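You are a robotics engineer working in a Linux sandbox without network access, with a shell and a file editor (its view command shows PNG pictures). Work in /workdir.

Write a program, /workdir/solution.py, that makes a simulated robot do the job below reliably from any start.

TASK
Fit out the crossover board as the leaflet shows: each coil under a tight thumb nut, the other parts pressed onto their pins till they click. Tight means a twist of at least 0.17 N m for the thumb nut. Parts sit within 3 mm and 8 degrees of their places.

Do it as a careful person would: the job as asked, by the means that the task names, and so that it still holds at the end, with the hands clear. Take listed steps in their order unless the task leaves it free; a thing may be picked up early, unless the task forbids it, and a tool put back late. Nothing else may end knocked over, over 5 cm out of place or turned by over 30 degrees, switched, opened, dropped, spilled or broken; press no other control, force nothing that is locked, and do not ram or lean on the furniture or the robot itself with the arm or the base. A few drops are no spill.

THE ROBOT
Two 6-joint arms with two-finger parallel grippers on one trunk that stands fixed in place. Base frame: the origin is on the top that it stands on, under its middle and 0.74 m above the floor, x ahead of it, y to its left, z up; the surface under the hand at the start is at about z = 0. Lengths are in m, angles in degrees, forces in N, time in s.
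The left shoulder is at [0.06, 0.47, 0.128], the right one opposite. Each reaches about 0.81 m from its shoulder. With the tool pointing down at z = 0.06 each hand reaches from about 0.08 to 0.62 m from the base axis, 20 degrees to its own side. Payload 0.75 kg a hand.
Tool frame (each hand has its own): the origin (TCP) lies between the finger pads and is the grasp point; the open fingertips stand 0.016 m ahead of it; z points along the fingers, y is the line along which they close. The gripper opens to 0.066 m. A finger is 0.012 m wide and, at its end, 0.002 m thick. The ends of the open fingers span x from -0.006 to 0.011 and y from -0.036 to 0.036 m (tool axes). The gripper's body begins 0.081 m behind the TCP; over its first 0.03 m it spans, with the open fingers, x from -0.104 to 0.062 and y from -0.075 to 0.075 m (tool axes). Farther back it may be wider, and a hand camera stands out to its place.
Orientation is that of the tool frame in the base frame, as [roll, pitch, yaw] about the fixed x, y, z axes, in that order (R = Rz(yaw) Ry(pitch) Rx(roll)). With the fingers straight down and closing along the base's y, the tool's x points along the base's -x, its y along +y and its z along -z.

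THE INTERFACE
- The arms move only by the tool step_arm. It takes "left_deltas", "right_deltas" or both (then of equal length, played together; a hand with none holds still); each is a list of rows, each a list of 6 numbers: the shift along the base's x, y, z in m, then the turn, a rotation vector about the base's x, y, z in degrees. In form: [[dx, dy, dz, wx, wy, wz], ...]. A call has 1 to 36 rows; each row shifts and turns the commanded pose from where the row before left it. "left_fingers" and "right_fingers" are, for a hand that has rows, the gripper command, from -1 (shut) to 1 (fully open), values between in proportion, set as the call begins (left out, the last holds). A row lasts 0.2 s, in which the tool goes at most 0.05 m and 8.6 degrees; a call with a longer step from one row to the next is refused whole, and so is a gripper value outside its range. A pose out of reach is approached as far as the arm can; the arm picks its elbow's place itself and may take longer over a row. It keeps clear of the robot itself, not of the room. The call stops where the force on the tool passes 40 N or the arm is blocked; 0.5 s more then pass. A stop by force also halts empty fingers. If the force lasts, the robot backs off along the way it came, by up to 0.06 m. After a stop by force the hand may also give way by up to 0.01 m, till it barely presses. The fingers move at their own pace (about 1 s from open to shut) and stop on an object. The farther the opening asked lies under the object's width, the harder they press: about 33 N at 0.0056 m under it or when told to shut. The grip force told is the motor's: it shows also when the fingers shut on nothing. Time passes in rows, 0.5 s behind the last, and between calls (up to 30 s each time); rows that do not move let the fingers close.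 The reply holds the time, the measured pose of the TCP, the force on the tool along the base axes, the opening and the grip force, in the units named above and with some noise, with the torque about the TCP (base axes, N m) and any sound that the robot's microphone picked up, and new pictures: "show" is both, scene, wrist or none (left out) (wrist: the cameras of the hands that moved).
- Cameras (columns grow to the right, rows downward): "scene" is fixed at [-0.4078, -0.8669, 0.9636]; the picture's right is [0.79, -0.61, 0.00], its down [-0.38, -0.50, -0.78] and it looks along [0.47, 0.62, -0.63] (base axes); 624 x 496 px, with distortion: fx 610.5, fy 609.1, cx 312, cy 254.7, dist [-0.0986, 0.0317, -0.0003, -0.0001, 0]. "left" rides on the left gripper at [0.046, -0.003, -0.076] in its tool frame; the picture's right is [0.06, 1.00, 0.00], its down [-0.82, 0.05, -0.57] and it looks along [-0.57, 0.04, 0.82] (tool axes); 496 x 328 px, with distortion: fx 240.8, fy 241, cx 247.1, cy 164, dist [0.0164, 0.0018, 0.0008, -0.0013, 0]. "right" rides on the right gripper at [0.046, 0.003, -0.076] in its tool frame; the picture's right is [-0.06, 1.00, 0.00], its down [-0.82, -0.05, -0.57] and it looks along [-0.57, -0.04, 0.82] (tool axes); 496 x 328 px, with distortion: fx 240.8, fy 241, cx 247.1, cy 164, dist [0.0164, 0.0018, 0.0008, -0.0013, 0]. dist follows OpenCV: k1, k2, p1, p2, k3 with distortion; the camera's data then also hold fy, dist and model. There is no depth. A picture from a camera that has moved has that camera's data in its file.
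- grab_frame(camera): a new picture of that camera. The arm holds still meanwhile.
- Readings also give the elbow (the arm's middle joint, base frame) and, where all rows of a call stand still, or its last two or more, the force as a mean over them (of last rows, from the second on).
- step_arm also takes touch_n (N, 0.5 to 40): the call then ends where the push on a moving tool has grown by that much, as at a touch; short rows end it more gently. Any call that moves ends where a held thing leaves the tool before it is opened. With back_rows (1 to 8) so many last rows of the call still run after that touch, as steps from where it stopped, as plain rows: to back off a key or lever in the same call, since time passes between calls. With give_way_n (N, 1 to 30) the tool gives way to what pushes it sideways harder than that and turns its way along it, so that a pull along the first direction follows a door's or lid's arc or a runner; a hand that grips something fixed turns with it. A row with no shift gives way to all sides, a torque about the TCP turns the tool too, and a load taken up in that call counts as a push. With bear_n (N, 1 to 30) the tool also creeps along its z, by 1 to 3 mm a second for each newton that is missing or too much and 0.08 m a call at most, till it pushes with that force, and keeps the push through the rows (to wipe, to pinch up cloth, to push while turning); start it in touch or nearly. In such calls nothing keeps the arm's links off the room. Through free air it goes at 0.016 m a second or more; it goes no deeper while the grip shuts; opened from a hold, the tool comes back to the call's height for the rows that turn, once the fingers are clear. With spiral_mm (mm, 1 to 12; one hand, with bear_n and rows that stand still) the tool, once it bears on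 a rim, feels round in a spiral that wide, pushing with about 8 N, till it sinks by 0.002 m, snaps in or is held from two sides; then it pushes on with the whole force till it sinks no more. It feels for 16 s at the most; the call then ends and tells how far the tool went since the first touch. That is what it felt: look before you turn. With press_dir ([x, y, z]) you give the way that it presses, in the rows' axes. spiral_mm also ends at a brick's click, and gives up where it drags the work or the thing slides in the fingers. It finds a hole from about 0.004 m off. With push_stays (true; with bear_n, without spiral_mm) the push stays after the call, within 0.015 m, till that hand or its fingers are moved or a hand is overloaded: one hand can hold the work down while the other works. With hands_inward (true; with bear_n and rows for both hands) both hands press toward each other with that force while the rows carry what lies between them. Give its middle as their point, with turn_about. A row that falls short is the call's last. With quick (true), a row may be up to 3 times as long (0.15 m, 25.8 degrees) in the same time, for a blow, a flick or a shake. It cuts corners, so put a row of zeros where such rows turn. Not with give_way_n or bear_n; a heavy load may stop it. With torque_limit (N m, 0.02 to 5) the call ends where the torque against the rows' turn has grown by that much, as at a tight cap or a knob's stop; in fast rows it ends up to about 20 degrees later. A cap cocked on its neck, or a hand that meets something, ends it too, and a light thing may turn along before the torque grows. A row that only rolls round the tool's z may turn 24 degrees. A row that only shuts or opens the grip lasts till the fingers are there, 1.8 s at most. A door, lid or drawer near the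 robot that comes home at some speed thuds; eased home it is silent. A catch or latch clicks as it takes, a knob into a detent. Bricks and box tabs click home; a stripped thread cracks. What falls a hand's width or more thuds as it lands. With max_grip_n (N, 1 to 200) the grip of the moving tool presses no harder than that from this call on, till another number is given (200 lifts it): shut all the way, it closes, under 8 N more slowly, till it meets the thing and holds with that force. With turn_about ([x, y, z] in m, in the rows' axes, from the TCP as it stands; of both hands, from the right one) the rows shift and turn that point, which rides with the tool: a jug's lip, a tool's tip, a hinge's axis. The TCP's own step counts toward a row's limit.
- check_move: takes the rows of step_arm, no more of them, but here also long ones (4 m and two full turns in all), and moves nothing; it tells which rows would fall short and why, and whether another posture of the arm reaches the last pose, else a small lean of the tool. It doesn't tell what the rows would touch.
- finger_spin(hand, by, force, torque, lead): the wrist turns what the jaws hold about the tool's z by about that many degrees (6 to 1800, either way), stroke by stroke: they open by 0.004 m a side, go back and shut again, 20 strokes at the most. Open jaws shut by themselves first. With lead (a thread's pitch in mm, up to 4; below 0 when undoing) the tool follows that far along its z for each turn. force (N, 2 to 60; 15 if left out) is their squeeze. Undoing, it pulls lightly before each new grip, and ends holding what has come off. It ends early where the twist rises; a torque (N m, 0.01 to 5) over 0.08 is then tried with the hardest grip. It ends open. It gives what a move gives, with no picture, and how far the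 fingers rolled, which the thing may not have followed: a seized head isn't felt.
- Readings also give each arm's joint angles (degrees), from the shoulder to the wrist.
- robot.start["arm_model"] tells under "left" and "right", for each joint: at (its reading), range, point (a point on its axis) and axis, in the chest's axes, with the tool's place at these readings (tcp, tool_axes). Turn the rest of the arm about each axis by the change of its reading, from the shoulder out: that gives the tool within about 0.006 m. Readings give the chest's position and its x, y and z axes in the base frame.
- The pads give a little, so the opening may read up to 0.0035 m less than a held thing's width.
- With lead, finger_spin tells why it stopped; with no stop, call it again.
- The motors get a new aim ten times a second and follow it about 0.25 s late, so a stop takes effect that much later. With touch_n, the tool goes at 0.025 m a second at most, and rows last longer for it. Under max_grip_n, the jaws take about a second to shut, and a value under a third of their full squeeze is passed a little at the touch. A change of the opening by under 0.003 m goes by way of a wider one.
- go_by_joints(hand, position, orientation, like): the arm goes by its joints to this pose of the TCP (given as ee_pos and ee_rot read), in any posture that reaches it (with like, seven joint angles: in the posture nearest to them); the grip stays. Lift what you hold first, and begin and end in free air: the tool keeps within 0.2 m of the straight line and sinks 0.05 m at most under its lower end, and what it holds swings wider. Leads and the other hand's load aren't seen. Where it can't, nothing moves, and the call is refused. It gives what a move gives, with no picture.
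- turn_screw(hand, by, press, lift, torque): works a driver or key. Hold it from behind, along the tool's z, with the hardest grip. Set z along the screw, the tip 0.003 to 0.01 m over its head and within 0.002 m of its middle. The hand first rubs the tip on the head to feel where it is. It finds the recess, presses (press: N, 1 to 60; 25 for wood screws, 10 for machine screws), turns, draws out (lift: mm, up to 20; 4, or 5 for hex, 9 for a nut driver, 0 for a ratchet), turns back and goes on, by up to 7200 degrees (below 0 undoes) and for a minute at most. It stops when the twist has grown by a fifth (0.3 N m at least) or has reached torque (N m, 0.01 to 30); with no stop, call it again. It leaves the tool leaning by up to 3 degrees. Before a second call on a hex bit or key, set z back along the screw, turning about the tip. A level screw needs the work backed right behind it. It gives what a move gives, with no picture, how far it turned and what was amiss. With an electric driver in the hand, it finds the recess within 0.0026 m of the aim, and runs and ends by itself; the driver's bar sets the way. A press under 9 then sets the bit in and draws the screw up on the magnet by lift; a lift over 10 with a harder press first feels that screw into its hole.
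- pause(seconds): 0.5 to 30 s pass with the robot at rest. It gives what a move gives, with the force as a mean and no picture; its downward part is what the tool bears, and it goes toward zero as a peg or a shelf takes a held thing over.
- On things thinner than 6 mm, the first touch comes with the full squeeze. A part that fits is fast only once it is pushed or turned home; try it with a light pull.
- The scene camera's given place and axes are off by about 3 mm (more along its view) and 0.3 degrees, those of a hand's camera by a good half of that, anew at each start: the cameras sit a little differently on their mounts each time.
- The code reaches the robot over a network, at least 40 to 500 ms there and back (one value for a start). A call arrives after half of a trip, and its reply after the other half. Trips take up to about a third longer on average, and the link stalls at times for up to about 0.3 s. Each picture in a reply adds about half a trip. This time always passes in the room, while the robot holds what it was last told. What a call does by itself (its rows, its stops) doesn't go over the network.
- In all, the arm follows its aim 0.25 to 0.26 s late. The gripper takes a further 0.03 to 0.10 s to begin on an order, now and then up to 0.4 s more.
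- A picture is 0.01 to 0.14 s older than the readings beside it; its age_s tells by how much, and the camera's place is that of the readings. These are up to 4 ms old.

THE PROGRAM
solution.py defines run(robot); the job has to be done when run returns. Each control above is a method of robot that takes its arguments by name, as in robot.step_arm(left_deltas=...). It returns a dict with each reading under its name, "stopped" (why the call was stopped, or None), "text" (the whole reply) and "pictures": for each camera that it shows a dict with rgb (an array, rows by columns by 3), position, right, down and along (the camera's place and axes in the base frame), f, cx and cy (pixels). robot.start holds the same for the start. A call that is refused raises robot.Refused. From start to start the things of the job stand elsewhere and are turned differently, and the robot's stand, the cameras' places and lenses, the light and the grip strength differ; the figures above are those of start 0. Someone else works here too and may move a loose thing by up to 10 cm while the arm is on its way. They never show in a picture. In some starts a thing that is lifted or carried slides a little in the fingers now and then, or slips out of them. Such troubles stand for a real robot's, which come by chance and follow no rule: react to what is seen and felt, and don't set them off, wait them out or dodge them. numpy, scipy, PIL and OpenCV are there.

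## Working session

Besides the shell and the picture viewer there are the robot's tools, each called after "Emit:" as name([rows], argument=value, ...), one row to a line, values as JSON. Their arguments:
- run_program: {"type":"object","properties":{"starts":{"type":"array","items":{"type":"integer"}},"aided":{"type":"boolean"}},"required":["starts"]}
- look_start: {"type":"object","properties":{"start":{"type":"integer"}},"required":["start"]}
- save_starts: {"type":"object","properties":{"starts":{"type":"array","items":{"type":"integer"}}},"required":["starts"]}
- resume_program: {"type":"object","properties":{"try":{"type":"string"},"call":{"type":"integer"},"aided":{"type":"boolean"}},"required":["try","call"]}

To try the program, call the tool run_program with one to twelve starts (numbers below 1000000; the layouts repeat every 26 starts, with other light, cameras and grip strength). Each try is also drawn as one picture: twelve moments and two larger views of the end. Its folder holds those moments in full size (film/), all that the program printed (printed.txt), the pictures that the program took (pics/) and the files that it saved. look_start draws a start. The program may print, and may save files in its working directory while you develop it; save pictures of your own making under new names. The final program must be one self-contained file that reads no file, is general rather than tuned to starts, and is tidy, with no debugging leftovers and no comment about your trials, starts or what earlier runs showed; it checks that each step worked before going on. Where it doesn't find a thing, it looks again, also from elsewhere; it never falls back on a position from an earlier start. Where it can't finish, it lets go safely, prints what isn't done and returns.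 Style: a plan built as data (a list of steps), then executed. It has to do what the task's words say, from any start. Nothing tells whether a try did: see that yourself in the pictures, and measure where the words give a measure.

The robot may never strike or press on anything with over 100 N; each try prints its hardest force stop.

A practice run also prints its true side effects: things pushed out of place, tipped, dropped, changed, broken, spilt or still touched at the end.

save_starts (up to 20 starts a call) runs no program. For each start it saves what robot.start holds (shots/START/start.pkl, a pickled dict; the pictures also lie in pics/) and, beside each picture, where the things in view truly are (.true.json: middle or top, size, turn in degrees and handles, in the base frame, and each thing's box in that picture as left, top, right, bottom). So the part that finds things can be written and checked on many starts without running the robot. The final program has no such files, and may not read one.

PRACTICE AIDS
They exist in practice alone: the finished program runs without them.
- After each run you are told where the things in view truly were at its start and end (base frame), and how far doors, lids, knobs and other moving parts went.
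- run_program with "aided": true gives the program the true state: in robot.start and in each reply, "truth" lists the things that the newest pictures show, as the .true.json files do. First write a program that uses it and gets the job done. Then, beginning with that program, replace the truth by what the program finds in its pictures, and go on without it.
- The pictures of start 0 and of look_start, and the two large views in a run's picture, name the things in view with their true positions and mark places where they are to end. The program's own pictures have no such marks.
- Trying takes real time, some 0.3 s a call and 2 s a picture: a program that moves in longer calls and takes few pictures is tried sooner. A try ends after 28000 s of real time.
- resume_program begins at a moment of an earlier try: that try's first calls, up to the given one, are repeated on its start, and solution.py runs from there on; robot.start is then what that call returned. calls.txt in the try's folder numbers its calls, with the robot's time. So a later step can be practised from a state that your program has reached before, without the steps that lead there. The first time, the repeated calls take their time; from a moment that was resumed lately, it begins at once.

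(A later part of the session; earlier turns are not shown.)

Emit:
run_program(starts=[1,5,6,7])

```text
start 1: the program ran to its end; ended at 540 s after 258 calls; force stops 2, the hardest at 40 N; side effects: xo black is still touched; picture: runs/011_start1/film.png
truly, at the start (base frame, m): large coil middle [0.453, 0.388, 0.014], turned -175.0 degrees; medium coil middle [0.343, 0.29, 0.011], turned -58.0 degrees; small coil middle [0.212, 0.214, 0.008], turned 153.0 degrees; thumb nut middle [0.387, 0.215, 0.007], turned -163.0 degrees; thumb nut middle [0.452, 0.02, 0.007], turned 47.0 degrees; thumb nut middle [0.474, 0.288, 0.007], turned 55.0 degrees; blue capacitor middle [0.306, -0.231, 0.024], turned -38.0 degrees; black capacitor middle [0.136, -0.145, 0.018], turned -92.0 degrees; yellow capacitor middle [0.382, -0.274, 0.014], turned -72.0 degrees; red capacitor middle [0.364, -0.321, 0.012], turned 165.0 degrees; tweeter fuse middle [0.462, -0.193, 0.012], turned -30.0 degrees; cement resistor middle [0.451, -0.246, 0.017], turned -18.0 degrees; cement resistor middle [0.319, -0.334, 0.017], turned 75.0 degrees; terminal strip middle [0.447, -0.085, 0.01], turned 96.0 degrees; terminal strip middle [0.385, -0.4, 0.01], turned 134.0 degrees; leaflet middle [0.59, -0.075, 0.133], turned -91.0 degrees
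truly, at the end (base frame, m): large coil middle [0.453, 0.388, 0.014], turned -175.0 degrees; medium coil middle [0.362, 0.031, 0.033], turned -95.0 degrees; small coil middle [0.212, 0.214, 0.008], turned 153.0 degrees; thumb nut middle [0.387, 0.215, 0.007], turned -163.0 degrees; thumb nut middle [0.354, 0.079, 0.029], turned -64.0 degrees; blue capacitor middle [0.306, -0.231, 0.024], turned -38.0 degrees; black capacitor middle [0.258, 0.003, 0.062], turned -180.0 degrees; tweeter fuse middle [0.462, -0.193, 0.012], turned -30.0 degrees; cement resistor middle [0.262, 0.016, 0.033], turned -100.0 degrees; cement resistor middle [0.319, -0.334, 0.017], turned 75.0 degrees; terminal strip middle [0.447, -0.085, 0.01], turned 96.0 degrees; terminal strip middle [0.385, -0.4, 0.01], turned 134.0 degrees; leaflet middle [0.59, -0.075, 0.133], turned -91.0 degrees; screw block middle [0.24, 0.815, 0.009], turned -90.0 degrees
cement resistor for R1: it did not click
cement resistor for R1: it did not click
black capacitor for C2: stopped in row 3 (right hand): the force on the tool passed its limit at 40 N (the readings are from after the stop); the commanded pose is now the measured one
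 ~~~~~~~^^^^^^^^^^^^^^^
  File "solution.py", line 446, in settle
    self.follow([goal], pace=0.01)
    ~~~~~~~~~~~^^^^^^^^^^^^^^^^^^^
  File "solution.py", line 438, in follow
    raise Setback(self.reply["stopped"])
<run_path>.Setback: stopped in row 3 (right hand): the force on the tool passed its limit at 40 N (the readings are from after the stop); the commanded pose is now the measured one

start 5: the program ran to its end; ended at 388 s after 185 calls; force stops 1, the hardest at 40 N; side effects: none; picture: runs/011_start5/film.png
truly, at the start (base frame, m): large coil middle [0.168, 0.107, 0.014], turned -6.0 degrees; medium coil middle [0.469, 0.35, 0.011], turned 17.0 degrees; small coil middle [0.536, 0.321, 0.008], turned 151.0 degrees; thumb nut middle [0.464, 0.121, 0.007], turned -86.0 degrees; thumb nut middle [0.441, 0.214, 0.007], turned -157.0 degrees; thumb nut middle [0.412, 0.448, 0.007], turned 96.0 degrees; blue capacitor middle [0.111, -0.093, 0.024], turned 18.0 degrees; black capacitor middle [0.157, -0.057, 0.018], turned 72.0 degrees; yellow capacitor middle [0.426, -0.284, 0.014], turned 15.0 degrees; red capacitor middle [0.254, -0.382, 0.012], turned 154.0 degrees; tweeter fuse middle [0.31, -0.476, 0.012], turned -160.0 degrees; cement resistor middle [0.143, -0.349, 0.017], turned -151.0 degrees; cement resistor middle [0.291, -0.234, 0.017], turned -99.0 degrees; terminal strip middle [0.174, -0.108, 0.01], turned -81.0 degrees; terminal strip middle [0.461, -0.17, 0.01], turned 170.0 degrees; leaflet middle [0.623, 0.001, 0.133], turned -90.0 degrees
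truly, at the end (base frame, m): large coil middle [0.168, 0.107, 0.014], turned -6.0 degrees; medium coil middle [0.362, 0.032, 0.033], turned -44.0 degrees; small coil middle [0.536, 0.321, 0.008], turned 151.0 degrees; thumb nut middle [0.464, 0.121, 0.007], turned -86.0 degrees; thumb nut middle [0.357, 0.092, 0.029], turned 20.0 degrees; thumb nut middle [0.412, 0.448, 0.007], turned 96.0 degrees; blue capacitor middle [0.111, -0.093, 0.024], turned 18.0 degrees; black capacitor middle [0.3, 0.062, 0.04], turned 90.0 degrees; yellow capacitor middle [0.426, -0.284, 0.014], turned 15.0 degrees; red capacitor middle [0.254, -0.382, 0.012], turned 154.0 degrees; tweeter fuse middle [0.31, -0.476, 0.012], turned -160.0 degrees; cement resistor middle [0.362, -0.08, 0.039], turned 90.0 degrees; cement resistor middle [0.291, -0.234, 0.017], turned -99.0 degrees; terminal strip middle [0.174, -0.108, 0.01], turned -81.0 degrees; terminal strip middle [0.461, -0.17, 0.01], turned 170.0 degrees
medium coil for L2: it was no longer there

start 6: the program ran to its end; ended at 256 s after 120 calls; force stops 5, the hardest at 53 N; side effects: none; picture: runs/011_start6/film.png
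truly, at the start (base frame, m): large coil middle [0.258, 0.317, 0.014], turned -115.0 degrees; medium coil middle [0.193, 0.397, 0.011], turned 134.0 degrees; small coil middle [0.413, 0.257, 0.008], turned 11.0 degrees; thumb nut middle [0.046, 0.186, 0.007], turned 119.0 degrees; thumb nut middle [0.423, 0.38, 0.007], turned -100.0 degrees; thumb nut middle [0.294, 0.393, 0.007], turned -138.0 degrees; blue capacitor middle [0.246, -0.249, 0.024], turned 25.0 degrees; black capacitor middle [0.397, -0.147, 0.018], turned 14.0 degrees; yellow capacitor middle [0.495, -0.295, 0.014], turned 105.0 degrees; red capacitor middle [0.385, -0.202, 0.012], turned -91.0 degrees; tweeter fuse middle [0.443, -0.07, 0.012], turned 111.0 degrees; cement resistor middle [0.449, -0.126, 0.017], turned -98.0 degrees; cement resistor middle [0.49, -0.176, 0.017], turned -137.0 degrees; terminal strip middle [0.441, -0.389, 0.01], turned -47.0 degrees; terminal strip middle [0.128, 0.0, 0.01], turned 73.0 degrees; leaflet middle [0.613, 0.093, 0.133], turned -95.0 degrees
truly, at the end (base frame, m): large coil middle [0.258, 0.317, 0.014], turned -115.0 degrees; medium coil middle [0.193, 0.397, 0.011], turned 134.0 degrees; small coil middle [0.413, 0.257, 0.008], turned 11.0 degrees; thumb nut middle [0.362, 0.082, 0.055], turned -42.0 degrees; thumb nut middle [0.423, 0.38, 0.007], turned -100.0 degrees; thumb nut middle [0.344, 0.333, 0.007], turned -123.0 degrees; blue capacitor middle [0.246, -0.249, 0.024], turned 25.0 degrees; black capacitor middle [0.397, -0.147, 0.018], turned 14.0 degrees; yellow capacitor middle [0.495, -0.295, 0.014], turned 105.0 degrees; red capacitor middle [0.385, -0.202, 0.012], turned -91.0 degrees; cement resistor middle [0.449, -0.126,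 0.017], turned -98.0 degrees; terminal strip middle [0.441, -0.389, 0.01], turned -47.0 degrees; terminal strip middle [0.128, 0.0, 0.01], turned 73.0 degrees; leaflet middle [0.613, 0.093, 0.133], turned -95.0 degrees
medium coil for L2: the fingers missed it
medium coil for L2: stopped in row 4 (left hand): the arm was blocked (arm near the robot's body); the commanded pose is now the measured one
thumb nut for L2: it was no longer there
cement resistor for R1: stopped in row 2 (left hand): the force on the tool passed its limit at 51 N (the readings are from after the stop); the commanded pose is now the measured one
cement resistor for R1: stopped in row 3 (left hand): the force on the tool passed its limit at 53 N (the readings are from after the stop); the commanded pose is now the measured one
black capacitor for C2: stopped in row 3 (left hand): the force on the tool passed its limit at 50 N (the readings are from after the stop); the commanded pose is now the measured one
black capacitor for C2: stopped in row 3 (left hand): the force on the tool passed its limit at 48 N (the readings are from after the stop); the commanded pose is now the measured one
^^
  File "solution.py", line 908, in go
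    arm.follow([start, *path, goal], **options)
    ~~~~~~~~~~^^^^^^^^^^^^^^^^^^^^^^^^^^^^^^^^^
  File "solution.py", line 438, in follow
    raise Setback(self.reply["stopped"])
<run_path>.Setback: stopped in row 3 (left hand): the force on the tool passed its limit at 46 N (the readings are from after the stop); the commanded pose is now the measured one

start 7: the program ran to its end; ended at 389 s after 190 calls; force stops 0; side effects: none; picture: runs/011_start7/film.png
truly, at the start (base frame, m): large coil middle [0.132, -0.058, 0.014], turned 51.0 degrees; medium coil middle [0.135, 0.301, 0.011], turned -145.0 degrees; small coil middle [0.28, 0.358, 0.008], turned -59.0 degrees; thumb nut middle [0.333, 0.213, 0.007], turned 178.0 degrees; thumb nut middle [0.478, 0.241, 0.007], turned -133.0 degrees; thumb nut middle [0.198, 0.454, 0.007], turned -94.0 degrees; blue capacitor middle [0.477, -0.134, 0.024], turned -144.0 degrees; black capacitor middle [0.184, -0.204, 0.018], turned 111.0 degrees; yellow capacitor middle [0.322, -0.249, 0.014], turned 65.0 degrees; red capacitor middle [0.47, 0.025, 0.012], turned 115.0 degrees; tweeter fuse middle [0.333, -0.301, 0.012], turned 27.0 degrees; cement resistor middle [0.235, -0.186, 0.017], turned 154.0 degrees; cement resistor middle [0.484, -0.299, 0.017], turned 123.0 degrees; terminal strip middle [0.151, -0.141, 0.01], turned -101.0 degrees; terminal strip middle [0.072, -0.206, 0.01], turned -37.0 degrees; leaflet middle [0.62, -0.077, 0.133], turned -87.0 degrees
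truly, at the end (base frame, m): large coil middle [0.132, -0.058, 0.014], turned 51.0 degrees; medium coil middle [0.363, 0.033, 0.033], turned 94.0 degrees; small coil middle [0.28, 0.358, 0.008], turned -59.0 degrees; thumb nut middle [0.333, 0.213, 0.007], turned 178.0 degrees; thumb nut middle [0.362, 0.032, 0.056], turned 108.0 degrees; thumb nut middle [0.198, 0.454, 0.007], turned -94.0 degrees; blue capacitor middle [0.477, -0.134, 0.024], turned -144.0 degrees; black capacitor middle [0.262, -0.002, 0.04], turned -179.0 degrees; yellow capacitor middle [0.322, -0.249, 0.014], turned 65.0 degrees; red capacitor middle [0.47, 0.025, 0.012], turned 115.0 degrees; tweeter fuse middle [0.333, -0.301, 0.012], turned 27.0 degrees; cement resistor middle [0.235, -0.186, 0.017], turned 154.0 degrees; cement resistor middle [0.362, -0.08, 0.039], turned -90.0 degrees; terminal strip middle [0.151, -0.141, 0.01], turned -101.0 degrees; terminal strip middle [0.072, -0.206, 0.01], turned -37.0 degrees; screw block middle [0.24, 0.815, 0.009], turned -90.0 degrees
black capacitor for C2: it was no longer there
black capacitor for C2: it was no longer there
```

```bash
cd /workdir; d=$(ls -d runs/*_start1 | tail -1); echo $d; sed -n '/> do/,$p' $d/out.txt | cut -c1-250 | head -120
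```

```text
runs/011_start1
 103.9  > do Step(action='slide_on', name='medium coil', place='L2')
 103.9   > fetch medium coil@[339.5 292.7   0.8] yaw -2.0 tilt [ 0. -0.] [359.2  32.9  22. ] yaw -89.9 tilt [0. 0.]
 103.9    > choose medium coil@[339.5 292.7   0.8] yaw -2.0 tilt [ 0. -0.] [359.2  32.9  22. ] yaw -89.9 tilt [0. 0.]
 103.9    < choose (G(left w40 c0.1), [359.2  32.9  22. ] yaw -29.9 tilt [0. 0.], True)
 103.9    > inspect G(left w40 c0.1) medium coil@[339.5 292.7   0.8] yaw -2.0 tilt [ 0. -0.]
 137.4     66. l 14  o66 [336.1 291.7  84. ] t [ 0.7 -0.1] h-22.6 F 0.8 0.4 3.5 Tz 0.01 w65.9 0.0  
 137.4     67. look 30
 137.4     find_at 1.00 [339.6 291.6   0.4] yaw -3.8 tilt [0. 0.] moved [ 0.1 -1.1 -0.4]
 137.4    < inspect True
 137.4    > grip G(left w40 c0.1) medium coil@[339.6 291.6   0.4] yaw -3.8 tilt [0. 0.]
 139.3     68. l 5  o51 [338.4 291.5  45.9] t [0.  0.2] h-23.7 F -1.4 0.6 3.7 Tz 0.0 w51.0 0.0  
 140.3       69. l 2   [338.6 292.   46. ] t [-0.1  0.3] h-23.7 F -4.2 2.4 -0.4 Tz -0.05 w51.0 0.1  
 141.3       70. l 2   [339.4 293.1  45.9] t [-0.4 -0.1] h-23.7 F -3.8 2.3 0.4 Tz 0.0 w51.0 0.0  
 142.3       71. l 2   [339.2 292.2  46.7] t [-0.3  0. ] h-23.7 F -4.3 2.4 -2.3 Tz 0.05 w51.0 0.1  
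 142.3     settle [ 1.2  0.1  1.5 -0.2  0.  -0.1] -> [ 0.4 -0.6  0.7 -0.  -0.3 -0.1] 3
 144.1     72. l 6 {'touch_n': 10}  [343.5 289.6  28.9] t [ 0.3 -0.4] h-23.6 F 1.2 -0.7 5.2 Tz 0.04 w51.0 0.0  
 145.2       73. l 2   [340.1 291.   22.7] t [0.4 0. ] h-24.1 F 2.0 -1.8 3.6 Tz 0.02 w51.0 0.0  
 145.2     settle [-3.9  2.  -5.5  0.4  0.3 -0.1] -> [-0.5  0.6  0.7 -0.   0.4  0.4] 1
 147.0     74. l 1 {'max_grip_n': 200} o0 [339.9 291.1  22.4] t [0.4 0. ] h-24.1 F 2.7 -1.2 4.9 Tz -0.05 w39.4 33.0  
 147.0   < fetch (left, [359.2  32.9  22. ] yaw -29.9 tilt [0. 0.])
 147.0   > slide_on left [359.2  32.9  22. ] yaw -29.9 tilt [0. 0.] Step(action='slide_on', name='medium coil', place='L2')
 147.0    > hover left [359.2  32.9  22. ] yaw -29.9 tilt [0. 0.] 0.0400
 150.5     75. l 14   [357.7  33.7  86.9] t [-0.1  0.2] h-50.4 F 1.7 -2.1 2.9 Tz 0.0 w39.4 32.7  
 150.5     76. look 31
 150.5     in_hand [-3.7  0.2 25.8] change [-4.3  0.2  3.8  0.1 -5.6 -0.1]
 150.5     print 170 [ 0.2 -0.1 -0.1 -0.1  0.  -0. ]
 151.8     77. l 2   [357.1  35.7  85.1] t [-3.   4.5] h-50.3 F -10.2 13.8 -4.3 Tz 0.02 w39.4 32.3  
 152.8       78. l 2   [358.5  33.7  88.3] t [-3.2  4.5] h-50.3 F -10.4 16.1 -3.8 Tz 0.03 w39.4 33.2  
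 153.8       79. l 2   [358.7  33.7  88.3] t [-3.2  4.5] h-50.3 F -5.9 8.8 -2.3 Tz -0.01 w39.4 32.6  
 154.8       80. l 2   [358.4  34.2  83.8] t [-3.2  4.5] h-50.2 F 5.6 -8.7 1.8 Tz 0.03 w39.4 32.7  
 155.8       81. l 2   [357.6  34.7  83.7] t [-3.4  4.7] h-50.2 F -0.4 0.6 -2.8 Tz 0.03 w39.4 32.6  
 156.8       82. l 2   [357.1  34.3  85.4] t [-3.7  4.5] h-50.7 F 9.0 -13.4 -0.5 Tz -0.01 w39.4 32.2  
 156.8     settle [ 0.9 -1.4  2.9 -0.2  0.1 -0. ] -> [ 0.9 -0.   2.6 -0.2 -0.6  0.3] 5
 156.8    < hover [358.   34.3  48. ] yaw 129.7 tilt [-3.1  4.3]
 156.8    > lower left [358.   34.3  48. ] yaw 129.7 tilt [-3.1  4.3]
 158.2     83. l 9 {'touch_n': 6}  [359.1  32.7  78.2] t [-3.   3.6] h-50.6 F 9.1 -13.5 0.7 Tz 0.03 w39.4 33.3 stopped in row 4 (left hand): the force on the tool changed by as much as was asked; the commanded pose now lies on the row's line, as far 
 158.2    < lower 0.0301
 178.0    84. l 2 {'bear_n': 8, 'spiral_mm': 3}  [359.2  33.   42.1] t [-2.1  2.5] h-51.0 F 8.1 -13.4 10.9 Tz -0.01 w38.4 29.0  ['the left tool went since the first touch: [0.0, -0.0001, -0.0031]']
 178.0    > lower left [358.   34.3  48. ] yaw 129.7 tilt [-3.1  4.3]
 179.1     85. l 1 {'touch_n': 6}  [358.5  33.2  41.9] t [-2.4  3. ] h-50.7 F 6.3 -9.9 3.5 Tz 0.02 w37.9 29.2 stopped in row 1 (left hand): the force on the tool changed by as much as was asked; the commanded pose now lies on the row's line, as far a
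 179.1    < lower -0.0061
 179.1    > release left
 180.1     86. l 1  o49 [358.2  33.4  40.9] t [-2.5  2.9] h-50.7 F 7.4 -9.1 1.2 Tz -0.03 w49.0 0.0  
 181.7     87. l 5   [357.9  34.3  83.4] t [-3.   3.7] h-50.7 F -0.5 -0.1 -4.5 Tz 0.0 w49.0 0.1  
 181.7  > do Step(action='screw_on', name='thumb nut', place='L2')
 181.7   > fetch thumb nut@[449.1  21.3  -0.1] yaw -6.5 tilt [0. 0.] [359.2  32.9  44. ] yaw -89.9 tilt [0. 0.]
 181.7    > choose thumb nut@[449.1  21.3  -0.1] yaw -6.5 tilt [0. 0.] [359.2  32.9  44. ] yaw -89.9 tilt [0. 0.]
 181.7    < choose (G(left w25 c5.8), [255.2   0.9  22. ] yaw -179.9 tilt [0. 0.], False)
 181.7    > inspect G(left w25 c5.8) thumb nut@[449.1  21.3  -0.1] yaw -6.5 tilt [0. 0.]
 187.9     88. l 24  o66 [445.   18.9  64.1] t [10.7  0.7] h173.2 F 15.8 -21.9 0.2 Tz 0.02 w66.1 0.0  
 187.9     89. look 32
 187.9     find_at 1.00 [450.6  20.1  -0.2] yaw -5.8 tilt [0. 0.] moved [ 1.5 -1.2 -0. ]
 187.9    < inspect True
 187.9    > grip G(left w25 c5.8) thumb nut@[450.6  20.1  -0.2] yaw -5.8 tilt [0. 0.]
 189.6     90. l 4  o36 [447.   24.   39.6] t [14.7 -1.4] h174.5 F 12.9 -17.1 -1.6 Tz 0.06 w36.1 0.1  
 190.6       91. l 2   [445.   20.   42.1] t [15.  -1.8] h174.3 F -4.1 4.8 -5.2 Tz -0.03 w36.1 0.0  
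 191.6       92. l 2   [445.2  19.3  43.5] t [15.1 -2. ] h174.3 F -5.5 8.5 -1.5 Tz -0.01 w36.1 0.0  
 192.6       93. l 2   [447.2  20.5  44.4] t [15.2 -1.9] h173.9 F -5.1 5.4 1.5 Tz 0.0 w36.1 0.1  
 193.6       94. l 2   [445.9  20.9  36.7] t [14.6 -1.5] h174.1 F -9.8 12.0 0.7 Tz -0.01 w36.1 0.0  
 193.6     settle [-0.8 -3.5 -1.8 -0.  -0.1 -0.2] -> [ 0.3 -0.4  1.1 -0.  -0.2  0.2] 4
 195.2     95. l 5 {'touch_n': 10}  [447.8  18.8  23.2] t [14.8 -1.9] h174.4 F 1.2 -1.8 3.8 Tz 0.01 w36.1 0.0  
 196.2       96. l 2   [447.1  21.8  17.5] t [14.9 -1.2] h174.5 F 1.9 -3.2 4.6 Tz 0.06 w35.9 0.1  
 197.2       97. l 2   [447.1  21.8  17.5] t [14.9 -1.2] h174.5 F 0.0 0.4 4.4 Tz 0.06 w35.9 0.1  
 197.2     settle [-1.6  1.7 -3.9  0.5  0.1 -0.2] -> [-0.9 -1.3  1.7 -0.2  0.1 -0.2] 2
 198.2     98. l 1 {'max_grip_n': 200} o0 [445.9  20.4  17.5] t [14.7 -1.5] h174.1 F 1.7 -2.2 3.2 Tz 0.0 w23.6 33.1  
 198.2    > set_down left [255.2   0.9  22. ] yaw -179.9 tilt [0. 0.]
 198.2     > hover left [255.2   0.9  22. ] yaw -179.9 tilt [0. 0.] 0.0080
 205.9      99. l 34   [260.8   3.4  55.4] t [-15.9   1.6] h0.1 F 3.7 -6.0 1.2 Tz -0.07 w23.6 33.1  
 205.9      100. look 33
 205.9      in_hand [-5.7  0.1 21.9] change [-5.7  0.1  3.6  0.1 -9.5  0.1]
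 205.9      print 204 [ 0.5  0.3 -0.1  0.  -0.1 -0. ]
 207.4      101. l 3   [256.8   0.7  52.8] t [-23.7  -0. ] h0.0 F -8.6 14.7 -0.8 Tz 0.12 w23.6 33.0  
 208.4        102. l 2   [257.8  -0.5  51.9] t [-23.9   0.3] h-0.3 F -9.2 13.8 -1.3 Tz 0.06 w23.6 33.3  
 209.5        103. l 2   [258.5  -0.9  52.1] t [-24.    0.1] h0.0 F 3.7 -6.1 1.4 Tz -0.15 w23.6 32.8  
 210.5        104. l 2   [258.3   0.2  49.8] t [-24.2   0.1] h0.2 F 5.7 -9.3 1.1 Tz -0.14 w23.6 32.6  
 211.5        105. l 2   [259.4   0.9  47.8] t [-23.9   0.3] h0.2 F 7.2 -11.9 -0.4 Tz -0.11 w23.6 33.9  
 212.5        106. l 2   [258.5   1.3  48.1] t [-24.    0.3] h0.3 F 10.6 -16.4 -1.6 Tz -0.12 w23.6 33.1  
 212.5      settle [ 1.6 -0.4 -0.4  0.1  0.2  0.1] -> [-0.1 -1.   4.3 -0.4 -0.2 -0.2] 5
 212.5     < hover [258.5   0.3  44.4] yaw -179.9 tilt [-23.8   0. ]
 212.5     > lower left [258.5   0.3  44.4] yaw -179.9 tilt [-23.8   0. ]
 213.7      107. l 2 {'touch_n': 6}  [258.9   0.2  44.2] t [-23.7  -0.2] h0.5 F 9.5 -13.1 -1.2 Tz -0.05 w23.6 33.2  
 213.7     < lower -0.0002
 213.7     > release left
 214.7      108. l 1  o35 [257.9  -0.   43.2] t [-23.8  -0.2] h0.1 F 8.9 -13.7 -0.9 Tz -0.06 w34.8 0.1  
 216.1      109. l 4   [258.2   0.3  80.4] t [-23.9   0.3] h0.5 F 2.0 -2.6 -5.8 Tz 0.1 w34.8 0.0  
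 216.1    > choose thumb nut@[255.1   0.3  22. ] yaw -179.5 tilt [ 0. -0.] [359.2  32.9  44. ] yaw -89.9 tilt [0. 0.]
 216.1    < choose (G(left w25 c10.2), [359.2  32.9  44. ] yaw -179.9 tilt [0. 0.], True)
 216.1    > inspect G(left w25 c10.2) thumb nut@[255.1   0.3  22. ] yaw -179.5 tilt [ 0. -0.]
 221.0     110. l 16  o66 [257.6  -0.4  96.9] t [-2.2 -0.3] h-60.0 F 2.7 -6.0 -1.5 Tz 0.06 w65.8 0.1  
 221.0     111. look 34
 221.0     find_at 1.00 [252.7   0.4  22. ] yaw 179.2 tilt [ 0. -0.] moved [-2.3  0.1  0. ]
 221.0    < inspect True
 221.0    > grip G(left w25 c10.2) thumb nut@[252.7   0.4  22. ] yaw 179.2 tilt [ 0. -0.]
 222.9     112. l 5  o36 [251.3  -0.1  64.7] t [ 0.2 -0.6] h-61.4 F 5.0 -10.4 0.7 Tz -0.02 w35.6 0.1  
 223.9       113. l 2   [252.1   1.3  64.6] t [ 0.3 -0.2] h-61.0 F -2.5 7.5 0.1 Tz 0.01 w35.6 0.0  
 224.9       114. l 2   [251.9   1.3  61.3] t [ 0.2 -0. ] h-60.7 F -4.9 10.3 0.8 Tz 0.0 w35.6 0.0  
 225.9       115. l 2   [253.1  -0.8  59.9] t [-0.3 -0.1] h-60.7 F -5.6 12.0 -2.7 Tz -0.01 w35.6 0.1  
 226.9       116. l 2   [254.   -0.4  59.8] t [-0.1  0. ] h-60.7 F -3.4 5.8 -0.5 Tz 0.03 w35.6 0.1  
 227.9       117. l 2   [253.3  -0.5  59.5] t [-0.1  0.1] h-60.7 F 2.6 -4.3 2.2 Tz 0.0 w35.6 0.1  
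 227.9     settle [ 1.4  0.5 -4.7  0.6  0.2  0.6] -> [-0.6  0.9  0.5 -0.1 -0.1 -0.1] 5
 229.5     118. l 5 {'touch_n': 10}  [253.3   0.5  46.4] t [ 0.6 -0.5] h-60.8 F 0.4 -1.8 3.8 Tz -0.05 w35.6 0.1  
 230.5       119. l 2   [252.    1.1  41.2] t [ 0.1 -0.1] h-60.9 F -0.6 0.3 3.6 Tz -0.02 w35.6 0.0  
 230.5     settle [-0.5 -0.1 -4.4  0.5  0.6 -0. ] -> [ 0.7 -0.7  0.8  0.1  0.1  0.1] 1
 231.5     120. l 1 {'max_grip_n': 200} o0 [251.6   1.   40.9] t [ 0.  -0.1] h-60.9 F -1.4 2.9 5.6 Tz -0.06 w23.5 32.9  
 231.5   < fetch (left, [359.2  32.9  44. ] yaw -179.9 tilt [0. 0.])
 231.5   > screw_on left [359.2  32.9  44. ] yaw -179.9 tilt [0. 0.] Step(action='screw_on', name='thumb nut', place='L2')
 231.5    > hover left [359.2  32.9  44. ] yaw -179.9 tilt [0. 0.] 0.0180
 233.6     121. l 7   [359.8  33.   89.6] t [-0.3  0.2] h-59.9 F 0.7 -1.4 3.2 Tz 0.02 w23.5 33.0  
 233.6     122. look 35
 233.6     in_hand [-7.   0.4 24.6] change [-6.   0.4  5.7  0.1 -8.8 -0.1]
 233.6     print 142 [ 0.  -0.1  0.1 -0.1  0.   0. ]
 235.1     123. l 3   [355.8  37.6  82.4] t [-4.5  7.4] h-60.2 F -8.1 12.2 -1.9 Tz 0.0 w23.5 33.5  
 236.1       124. l 2   [356.8  35.3  87.5] t [-4.2  7.9] h-60.2 F -10.9 15.9 -3.1 Tz -0.01 w23.5 33.1  
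 236.1     settle [ 1.3 -1.8  4.7  0.2 -0.3  0.1] -> [ 0.3  0.6 -0.3 -0.3 -0.   0.1] 1
 236.1    < hover [357.2  35.9  69.2] yaw 119.9 tilt [-4.2  7.6]
 236.1    > lower left [357.2  35.9  69.2] yaw 119.9 tilt [-4.2  7.6]
 237.8     125. l 5 {'touch_n': 6}  [357.1  35.1  78.3] t [-4.   7.8] h-60.3 F -9.9 13.7 -2.8 Tz -0.04 w23.5 32.9 stopped in row 5 (left hand): the force on the tool changed by as much as was asked; the commanded pose now lies on the row's line, as f
 237.8    < lower 0.0091
 240.4    126. l 10 {'torque_limit': 0.3, 'bear_n': 3} o0 [361.8  38.4  73.9] t [-5.   8.6] h139.1 F -1.7 4.3 5.9 Tz 0.07 w23.1 32.8  
 241.8    127. l 1  o34 [362.4  38.5  72.8] t [-4.9  8.6] h139.0 F 7.3 -8.9 2.6 Tz -0.02 w32.9 0.1  
```

```bash
cd /workdir; ls; wc -l src/*.py dev/*.py; cat dev/build.sh; cat src/a_base.py
```

```text
__pycache__
dev
pics
runs
shots
solution.py
src
start0
v
  219 src/a_base.py
  101 src/b_board.py
  157 src/c_arm.py
  127 src/d_shape.py
  137 src/e_find.py
   94 src/f_bench.py
  350 src/g_job.py
   58 dev/board0.py
   28 dev/cover.py
   31 dev/data.py
   35 dev/errfit.py
   31 dev/fing.py
   54 dev/fing2.py
   20 dev/geo.py
   15 dev/ik.py
   12 dev/kin.py
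   37 dev/lay.py
   11 dev/mont.py
   19 dev/recal.py
   25 dev/t_board.py
   17 dev/t_cal.py
   40 dev/t_cal2.py
   28 dev/t_dims.py
   37 dev/t_find.py
   32 dev/t_fit.py
   90 dev/trace.py
   16 dev/x1.py
   50 dev/x_common.py
   29 dev/xlib.py
 1900 total
#!/bin/bash
# build.sh final | dev [extra.py]
cd /workdir
if [ "$1" = final ]; then cat src/[a-z]_*.py > solution.py; else
 (cat src/[a-z]_*.py; echo; [ -n "$2" ] && cat $2; echo "_QUIET={'travel','go','look_from','grasps','cost','goals','in_hand','roll','feel_in','loose_part','identify','ways','route','room_along'}"; cat dev/trace.py) > solution.py; fi
python3 -m py_compile solution.py && wc -l solution.py
"""Fits out the crossover board: coils, thumb nuts, then the plug-in parts, in the leaflet's order.

Each arm first calibrates itself on the board's white print. Parts are found by fitting their
shapes to the edges in the hand cameras' pictures, on the table and again in the hand, and are
seated by feel. Poses are 4 x 4 matrices in the base frame, lengths are in m and angles in radians.
"""
from copy import copy
from dataclasses import dataclass
from functools import cached_property
from itertools import product

import cv2
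import numpy as np
from scipy.optimize import least_squares
from scipy.spatial.transform import Rotation

MM = 0.001
DEG = np.pi / 180
UP = np.array([0.0, 0.0, 1.0])
inv = np.linalg.inv
norm = np.linalg.norm


# ---------------------------------------------------------------- geometry

def pose(position=(0, 0, 0), turn=(0, 0, 0)):
    """The pose with this position and rotation vector."""
    matrix = np.eye(4)
    matrix[:3, :3] = cv2.Rodrigues(np.asarray(turn, float))[0]
    matrix[:3, 3] = position
    return matrix


def standing(x, y, z, yaw):
    return pose((x, y, z), (0, 0, yaw))


def moved(frame, shift=(0, 0, 0), turn=(0, 0, 0)):
    """The frame shifted, and turned about its own origin, in the outer axes."""
    result = pose(turn=turn) @ frame
    result[:3, 3] = frame[:3, 3] + shift
    return result


def raised(frame, height):
    return moved(frame, height * UP)


def difference(goal, frame):
    """The shift and the turn that take the frame to the goal, as six numbers."""
    turn = Rotation.from_matrix(goal[:3, :3] @ frame[:3, :3].T).as_rotvec()
    return np.r_[goal[:3, 3] - frame[:3, 3], turn]


def transform(frame, points):
    return np.asarray(points) @ frame[:3, :3].T + frame[:3, 3]


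def yaw_of(frame):
    return np.arctan2(frame[1, 0], frame[0, 0])


def wrapped(angle, period=2 * np.pi):
    return (angle + period / 2) % period - period / 2


def unit(vectors):
    return vectors / np.maximum(norm(vectors, axis=-1, keepdims=True), 1e-12)


def pointing_down(position, heading, lean=0.0):
    """A tool pose with the fingers down and the camera looking toward the heading.

    A positive lean swings the fingertips toward the heading.
    """
    return pose(position, (0, 0, heading)) @ pose(turn=(0, np.pi - lean, 0))


def heading_of(tool):
    return np.arctan2(-tool[0, 1], tool[1, 1])


def fit_pose(residuals, start, spread, scale, rounds=3):
    """Robust Gauss-Newton on a small parameter vector whose prior is zero, with this spread.

    Returns the parameters and their covariance.
    """
    values = np.array(start, float)
    for _ in range(rounds):
        errors = residuals(values)
        slopes = np.stack([(residuals(values + step) - errors) / 1e-5 for step in np.eye(len(values)) * 1e-5], 1)
        weights = 1 / (1 + (errors / scale) ** 2)
        information = slopes.T @ (slopes * weights[:, None]) + np.diag(1 / spread ** 2)
        values -= np.linalg.solve(information, slopes.T @ (weights * errors) + values / spread ** 2)
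    return values, inv(information)


# ---------------------------------------------------------------- pictures

# One finger in the tool frame (mm), its y counted from the pad: three straight edges, and two
# convex pieces that cover its outline.
FINGER_EDGES = np.array([[(8.78, 0.29, 17.88), (15.84, 18.84, -20.0)],
                         [(8.78, 0.29, 17.88), (-0.98, -0.18, 16.65)],
                         [(-0.98, -0.18, 16.65), (-17.99, 4.57, -30.0)]]) * MM
FINGER_PIECES = [np.array(piece) * MM for piece in (
    [(8.8, 0.3, 17.9), (-1, -0.2, 16.6), (-33, 8.6, -71), (21.2, 33, -49), (21, 3.8, -39), (-20, 30, -71)],
    [(28.3, 3.5, -46), (28.3, 24, -45.5), (27, 34, -50), (-33, 8.6, -71), (-30, 45, -71), (28, 45, -71),
     (21, 4, -60)])]


def on_finger(points, side, opening):
    return (points + (0, opening / 2, 0)) * (1, side, 1)


class View:
    """A picture with its lens and the best known pose of its camera."""

    def __init__(self, picture):
        self.rgb = np.asarray(picture["rgb"], np.float32)
        self.smooth = cv2.GaussianBlur(self.rgb, (0, 0), 0.7)
        self.lens = np.array([[picture["f"], 0, picture["cx"]], [0, picture["fy"], picture["cy"]], [0, 0, 1.0]])
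        self.distortion = np.array(picture["dist"], float)
        axes = np.array([picture["right"], picture["down"], picture["along"]]).T
        self.told = pose(picture["position"], Rotation.from_matrix(axes).as_rotvec())
        self.camera = self.told
        self.free = np.ones(self.rgb.shape[:2], np.uint8)
        self.tool = None
        self.opening = None

    @cached_property
    def slopes(self):
        """The slopes of the three colours' logarithms to the right, then downward."""
        logarithm = np.log(self.smooth + 25)
        slopes = [cv2.Sobel(logarithm, cv2.CV_32F, *order, scale=1 / 8) for order in ((1, 0), (0, 1))]
        return np.concatenate(slopes, 2) * self.free[..., None]

    @cached_property
    def tints(self):
        """Each pixel's redness, blueness and brightness against the table's, as logarithms."""
        red, green, blue = np.moveaxis(np.log(self.smooth + 10), 2, 0)
        tints = np.dstack([red - green, blue - green, (red + green + blue) / 3])
        table = tints[(self.free > 0) & (blue > np.maximum(red + 0.03, green)) & (green > 4.2)]
        return tints - (np.median(table, 0) if len(table) > 500 else np.float32((-0.15, 0.12, 4.9)))

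    def project(self, points, camera=None):
        """Pixels of the points; those outside the lens's field land far outside the picture."""
        camera = self.camera if camera is None else camera
        local = (np.asarray(points) - camera[:3, 3]) @ camera[:3, :3]
        depth = np.maximum(local[..., 2], 1e-3)
        x, y = local[..., 0] / depth, local[..., 1] / depth
        k1, k2, p1, p2, k3 = self.distortion
        r = np.minimum(x * x + y * y, 2.0)
        gain = 1 + r * (k1 + r * (k2 + r * k3))
        u = x * gain + 2 * p1 * np.clip(x * y, -1, 1) + p2 * (r + 2 * np.minimum(x * x, 2))
        v = y * gain + 2 * p2 * np.clip(x * y, -1, 1) + p1 * (r + 2 * np.minimum(y * y, 2))
        return np.stack([u, v], -1) * self.lens.diagonal()[:2] + self.lens[:2, 2]

    def on_plane(self, pixels, height):
        """Where the rays through these pixels meet the level plane at this height."""
        flat = cv2.undistortPoints(np.reshape(pixels, (-1, 1, 2)).astype(float), self.lens, self.distortion)[:, 0]
        rays = np.c_[flat, np.ones(len(flat))] @ self.camera[:3, :3].T
        return self.camera[:3, 3] + rays * ((height - self.camera[2, 3]) / np.minimum(rays[:, 2:], -1e-3))

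    def sample(self, image, pixels):
        """The image's values at the pixels, zero outside it."""
        flat = np.clip(np.reshape(pixels, (-1, 2)), -9, 9999).astype(np.float32)
        padded = np.zeros((-(-max(len(flat), 1) // 512) * 512, 2), np.float32)
        padded[:len(flat)] = flat
        values = cv2.remap(image, padded.reshape(-1, 512, 2), None, cv2.INTER_LINEAR)
        return values.reshape(len(padded), -1)[:len(flat)].reshape(np.shape(pixels)[:-1] + image.shape[2:])

    def sees(self, pixels):
        return self.sample(self.free, pixels) > 0

    def normals(self, points, tangents, camera=None):
        """Pixels of points on an edge, and the edge's unit normals in the picture."""
        pixels = self.project(points, camera)
        along = unit(self.project(points + 1e-4 * tangents, camera) - pixels)
        return pixels, np.stack([along[..., 1], -along[..., 0]], -1)

    def mask_fingers(self, mount):
        self.free[:] = 1
        for side, piece in product((-1, 1), FINGER_PIECES):
            pixels = self.project(on_finger(piece, side, self.opening), mount)
            cv2.fillConvexPoly(self.free, cv2.convexHull(np.round(pixels).astype(np.int32)), 0)
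        self.free = cv2.erode(self.free, np.ones((7, 7), np.uint8), borderValue=0)


def peaks(strength, offsets):
    """For each row of strengths: the offset of its highest peak, the peak's index, and whether it is one."""
    rows = np.arange(len(strength))
    best = np.clip(strength.argmax(1), 1, len(offsets) - 2)
    before, at, after = strength[rows, best - 1], strength[rows, best], strength[rows, best + 1]
    fraction = 0.5 * (before - after) / np.minimum(before - 2 * at + after, -1e-6)
    return offsets[best] + np.clip(fraction, -1, 1) * (offsets[1] - offsets[0]), best, (at >= before) & (at >= after)


def find_mount(views, told_mount):
    """The camera's true pose on the gripper, from the open fingers' edges in several pictures."""
    view = views[0]
    grey = np.mean([v.smooth.mean(2) for v in views], 0).astype(np.float32)
    points, tangents = [], []
    for side, ((start, end), count, low, high, outward) in product((-1, 1), zip(
            FINGER_EDGES, (14, 5, 16), (0.08, 0.25, 0.08), (0.7, 0.75, 0.9), (1, -1, -1))):
        points.append(on_finger(start + np.linspace(low, high, count)[:, None] * (end - start), side, view.opening))
        tangents.append(np.tile(unit(end - start) * (1, side, 1) * outward * side, (count, 1)))
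    points, tangents = np.vstack(points), np.vstack(tangents)
    change = np.zeros(6)
    for reach in (22, 14, 8, 4, 2):
        pixels, normals = view.normals(points, tangents, moved(told_mount, change[:3], change[3:]))
        offsets = np.arange(-reach, reach + 0.1, 0.25)
        line = pixels[:, None] + offsets[:, None] * normals[:, None]
        outside, inside = (view.sample(grey, line + d * normals[:, None]) for d in (0.75, -0.75))
        offset, _, good = peaks((outside - inside) * (inside > 0), offsets)
        found = pixels + offset[:, None] * normals
        change, _ = fit_pose(
            lambda c: ((view.project(points, moved(told_mount, c[:3], c[3:])) - found) * normals).sum(1)[good],
            change, np.array([5 * MM] * 3 + [0.3 * DEG] * 3), reach / 5)
    return moved(told_mount, change[:3], change[3:])
```

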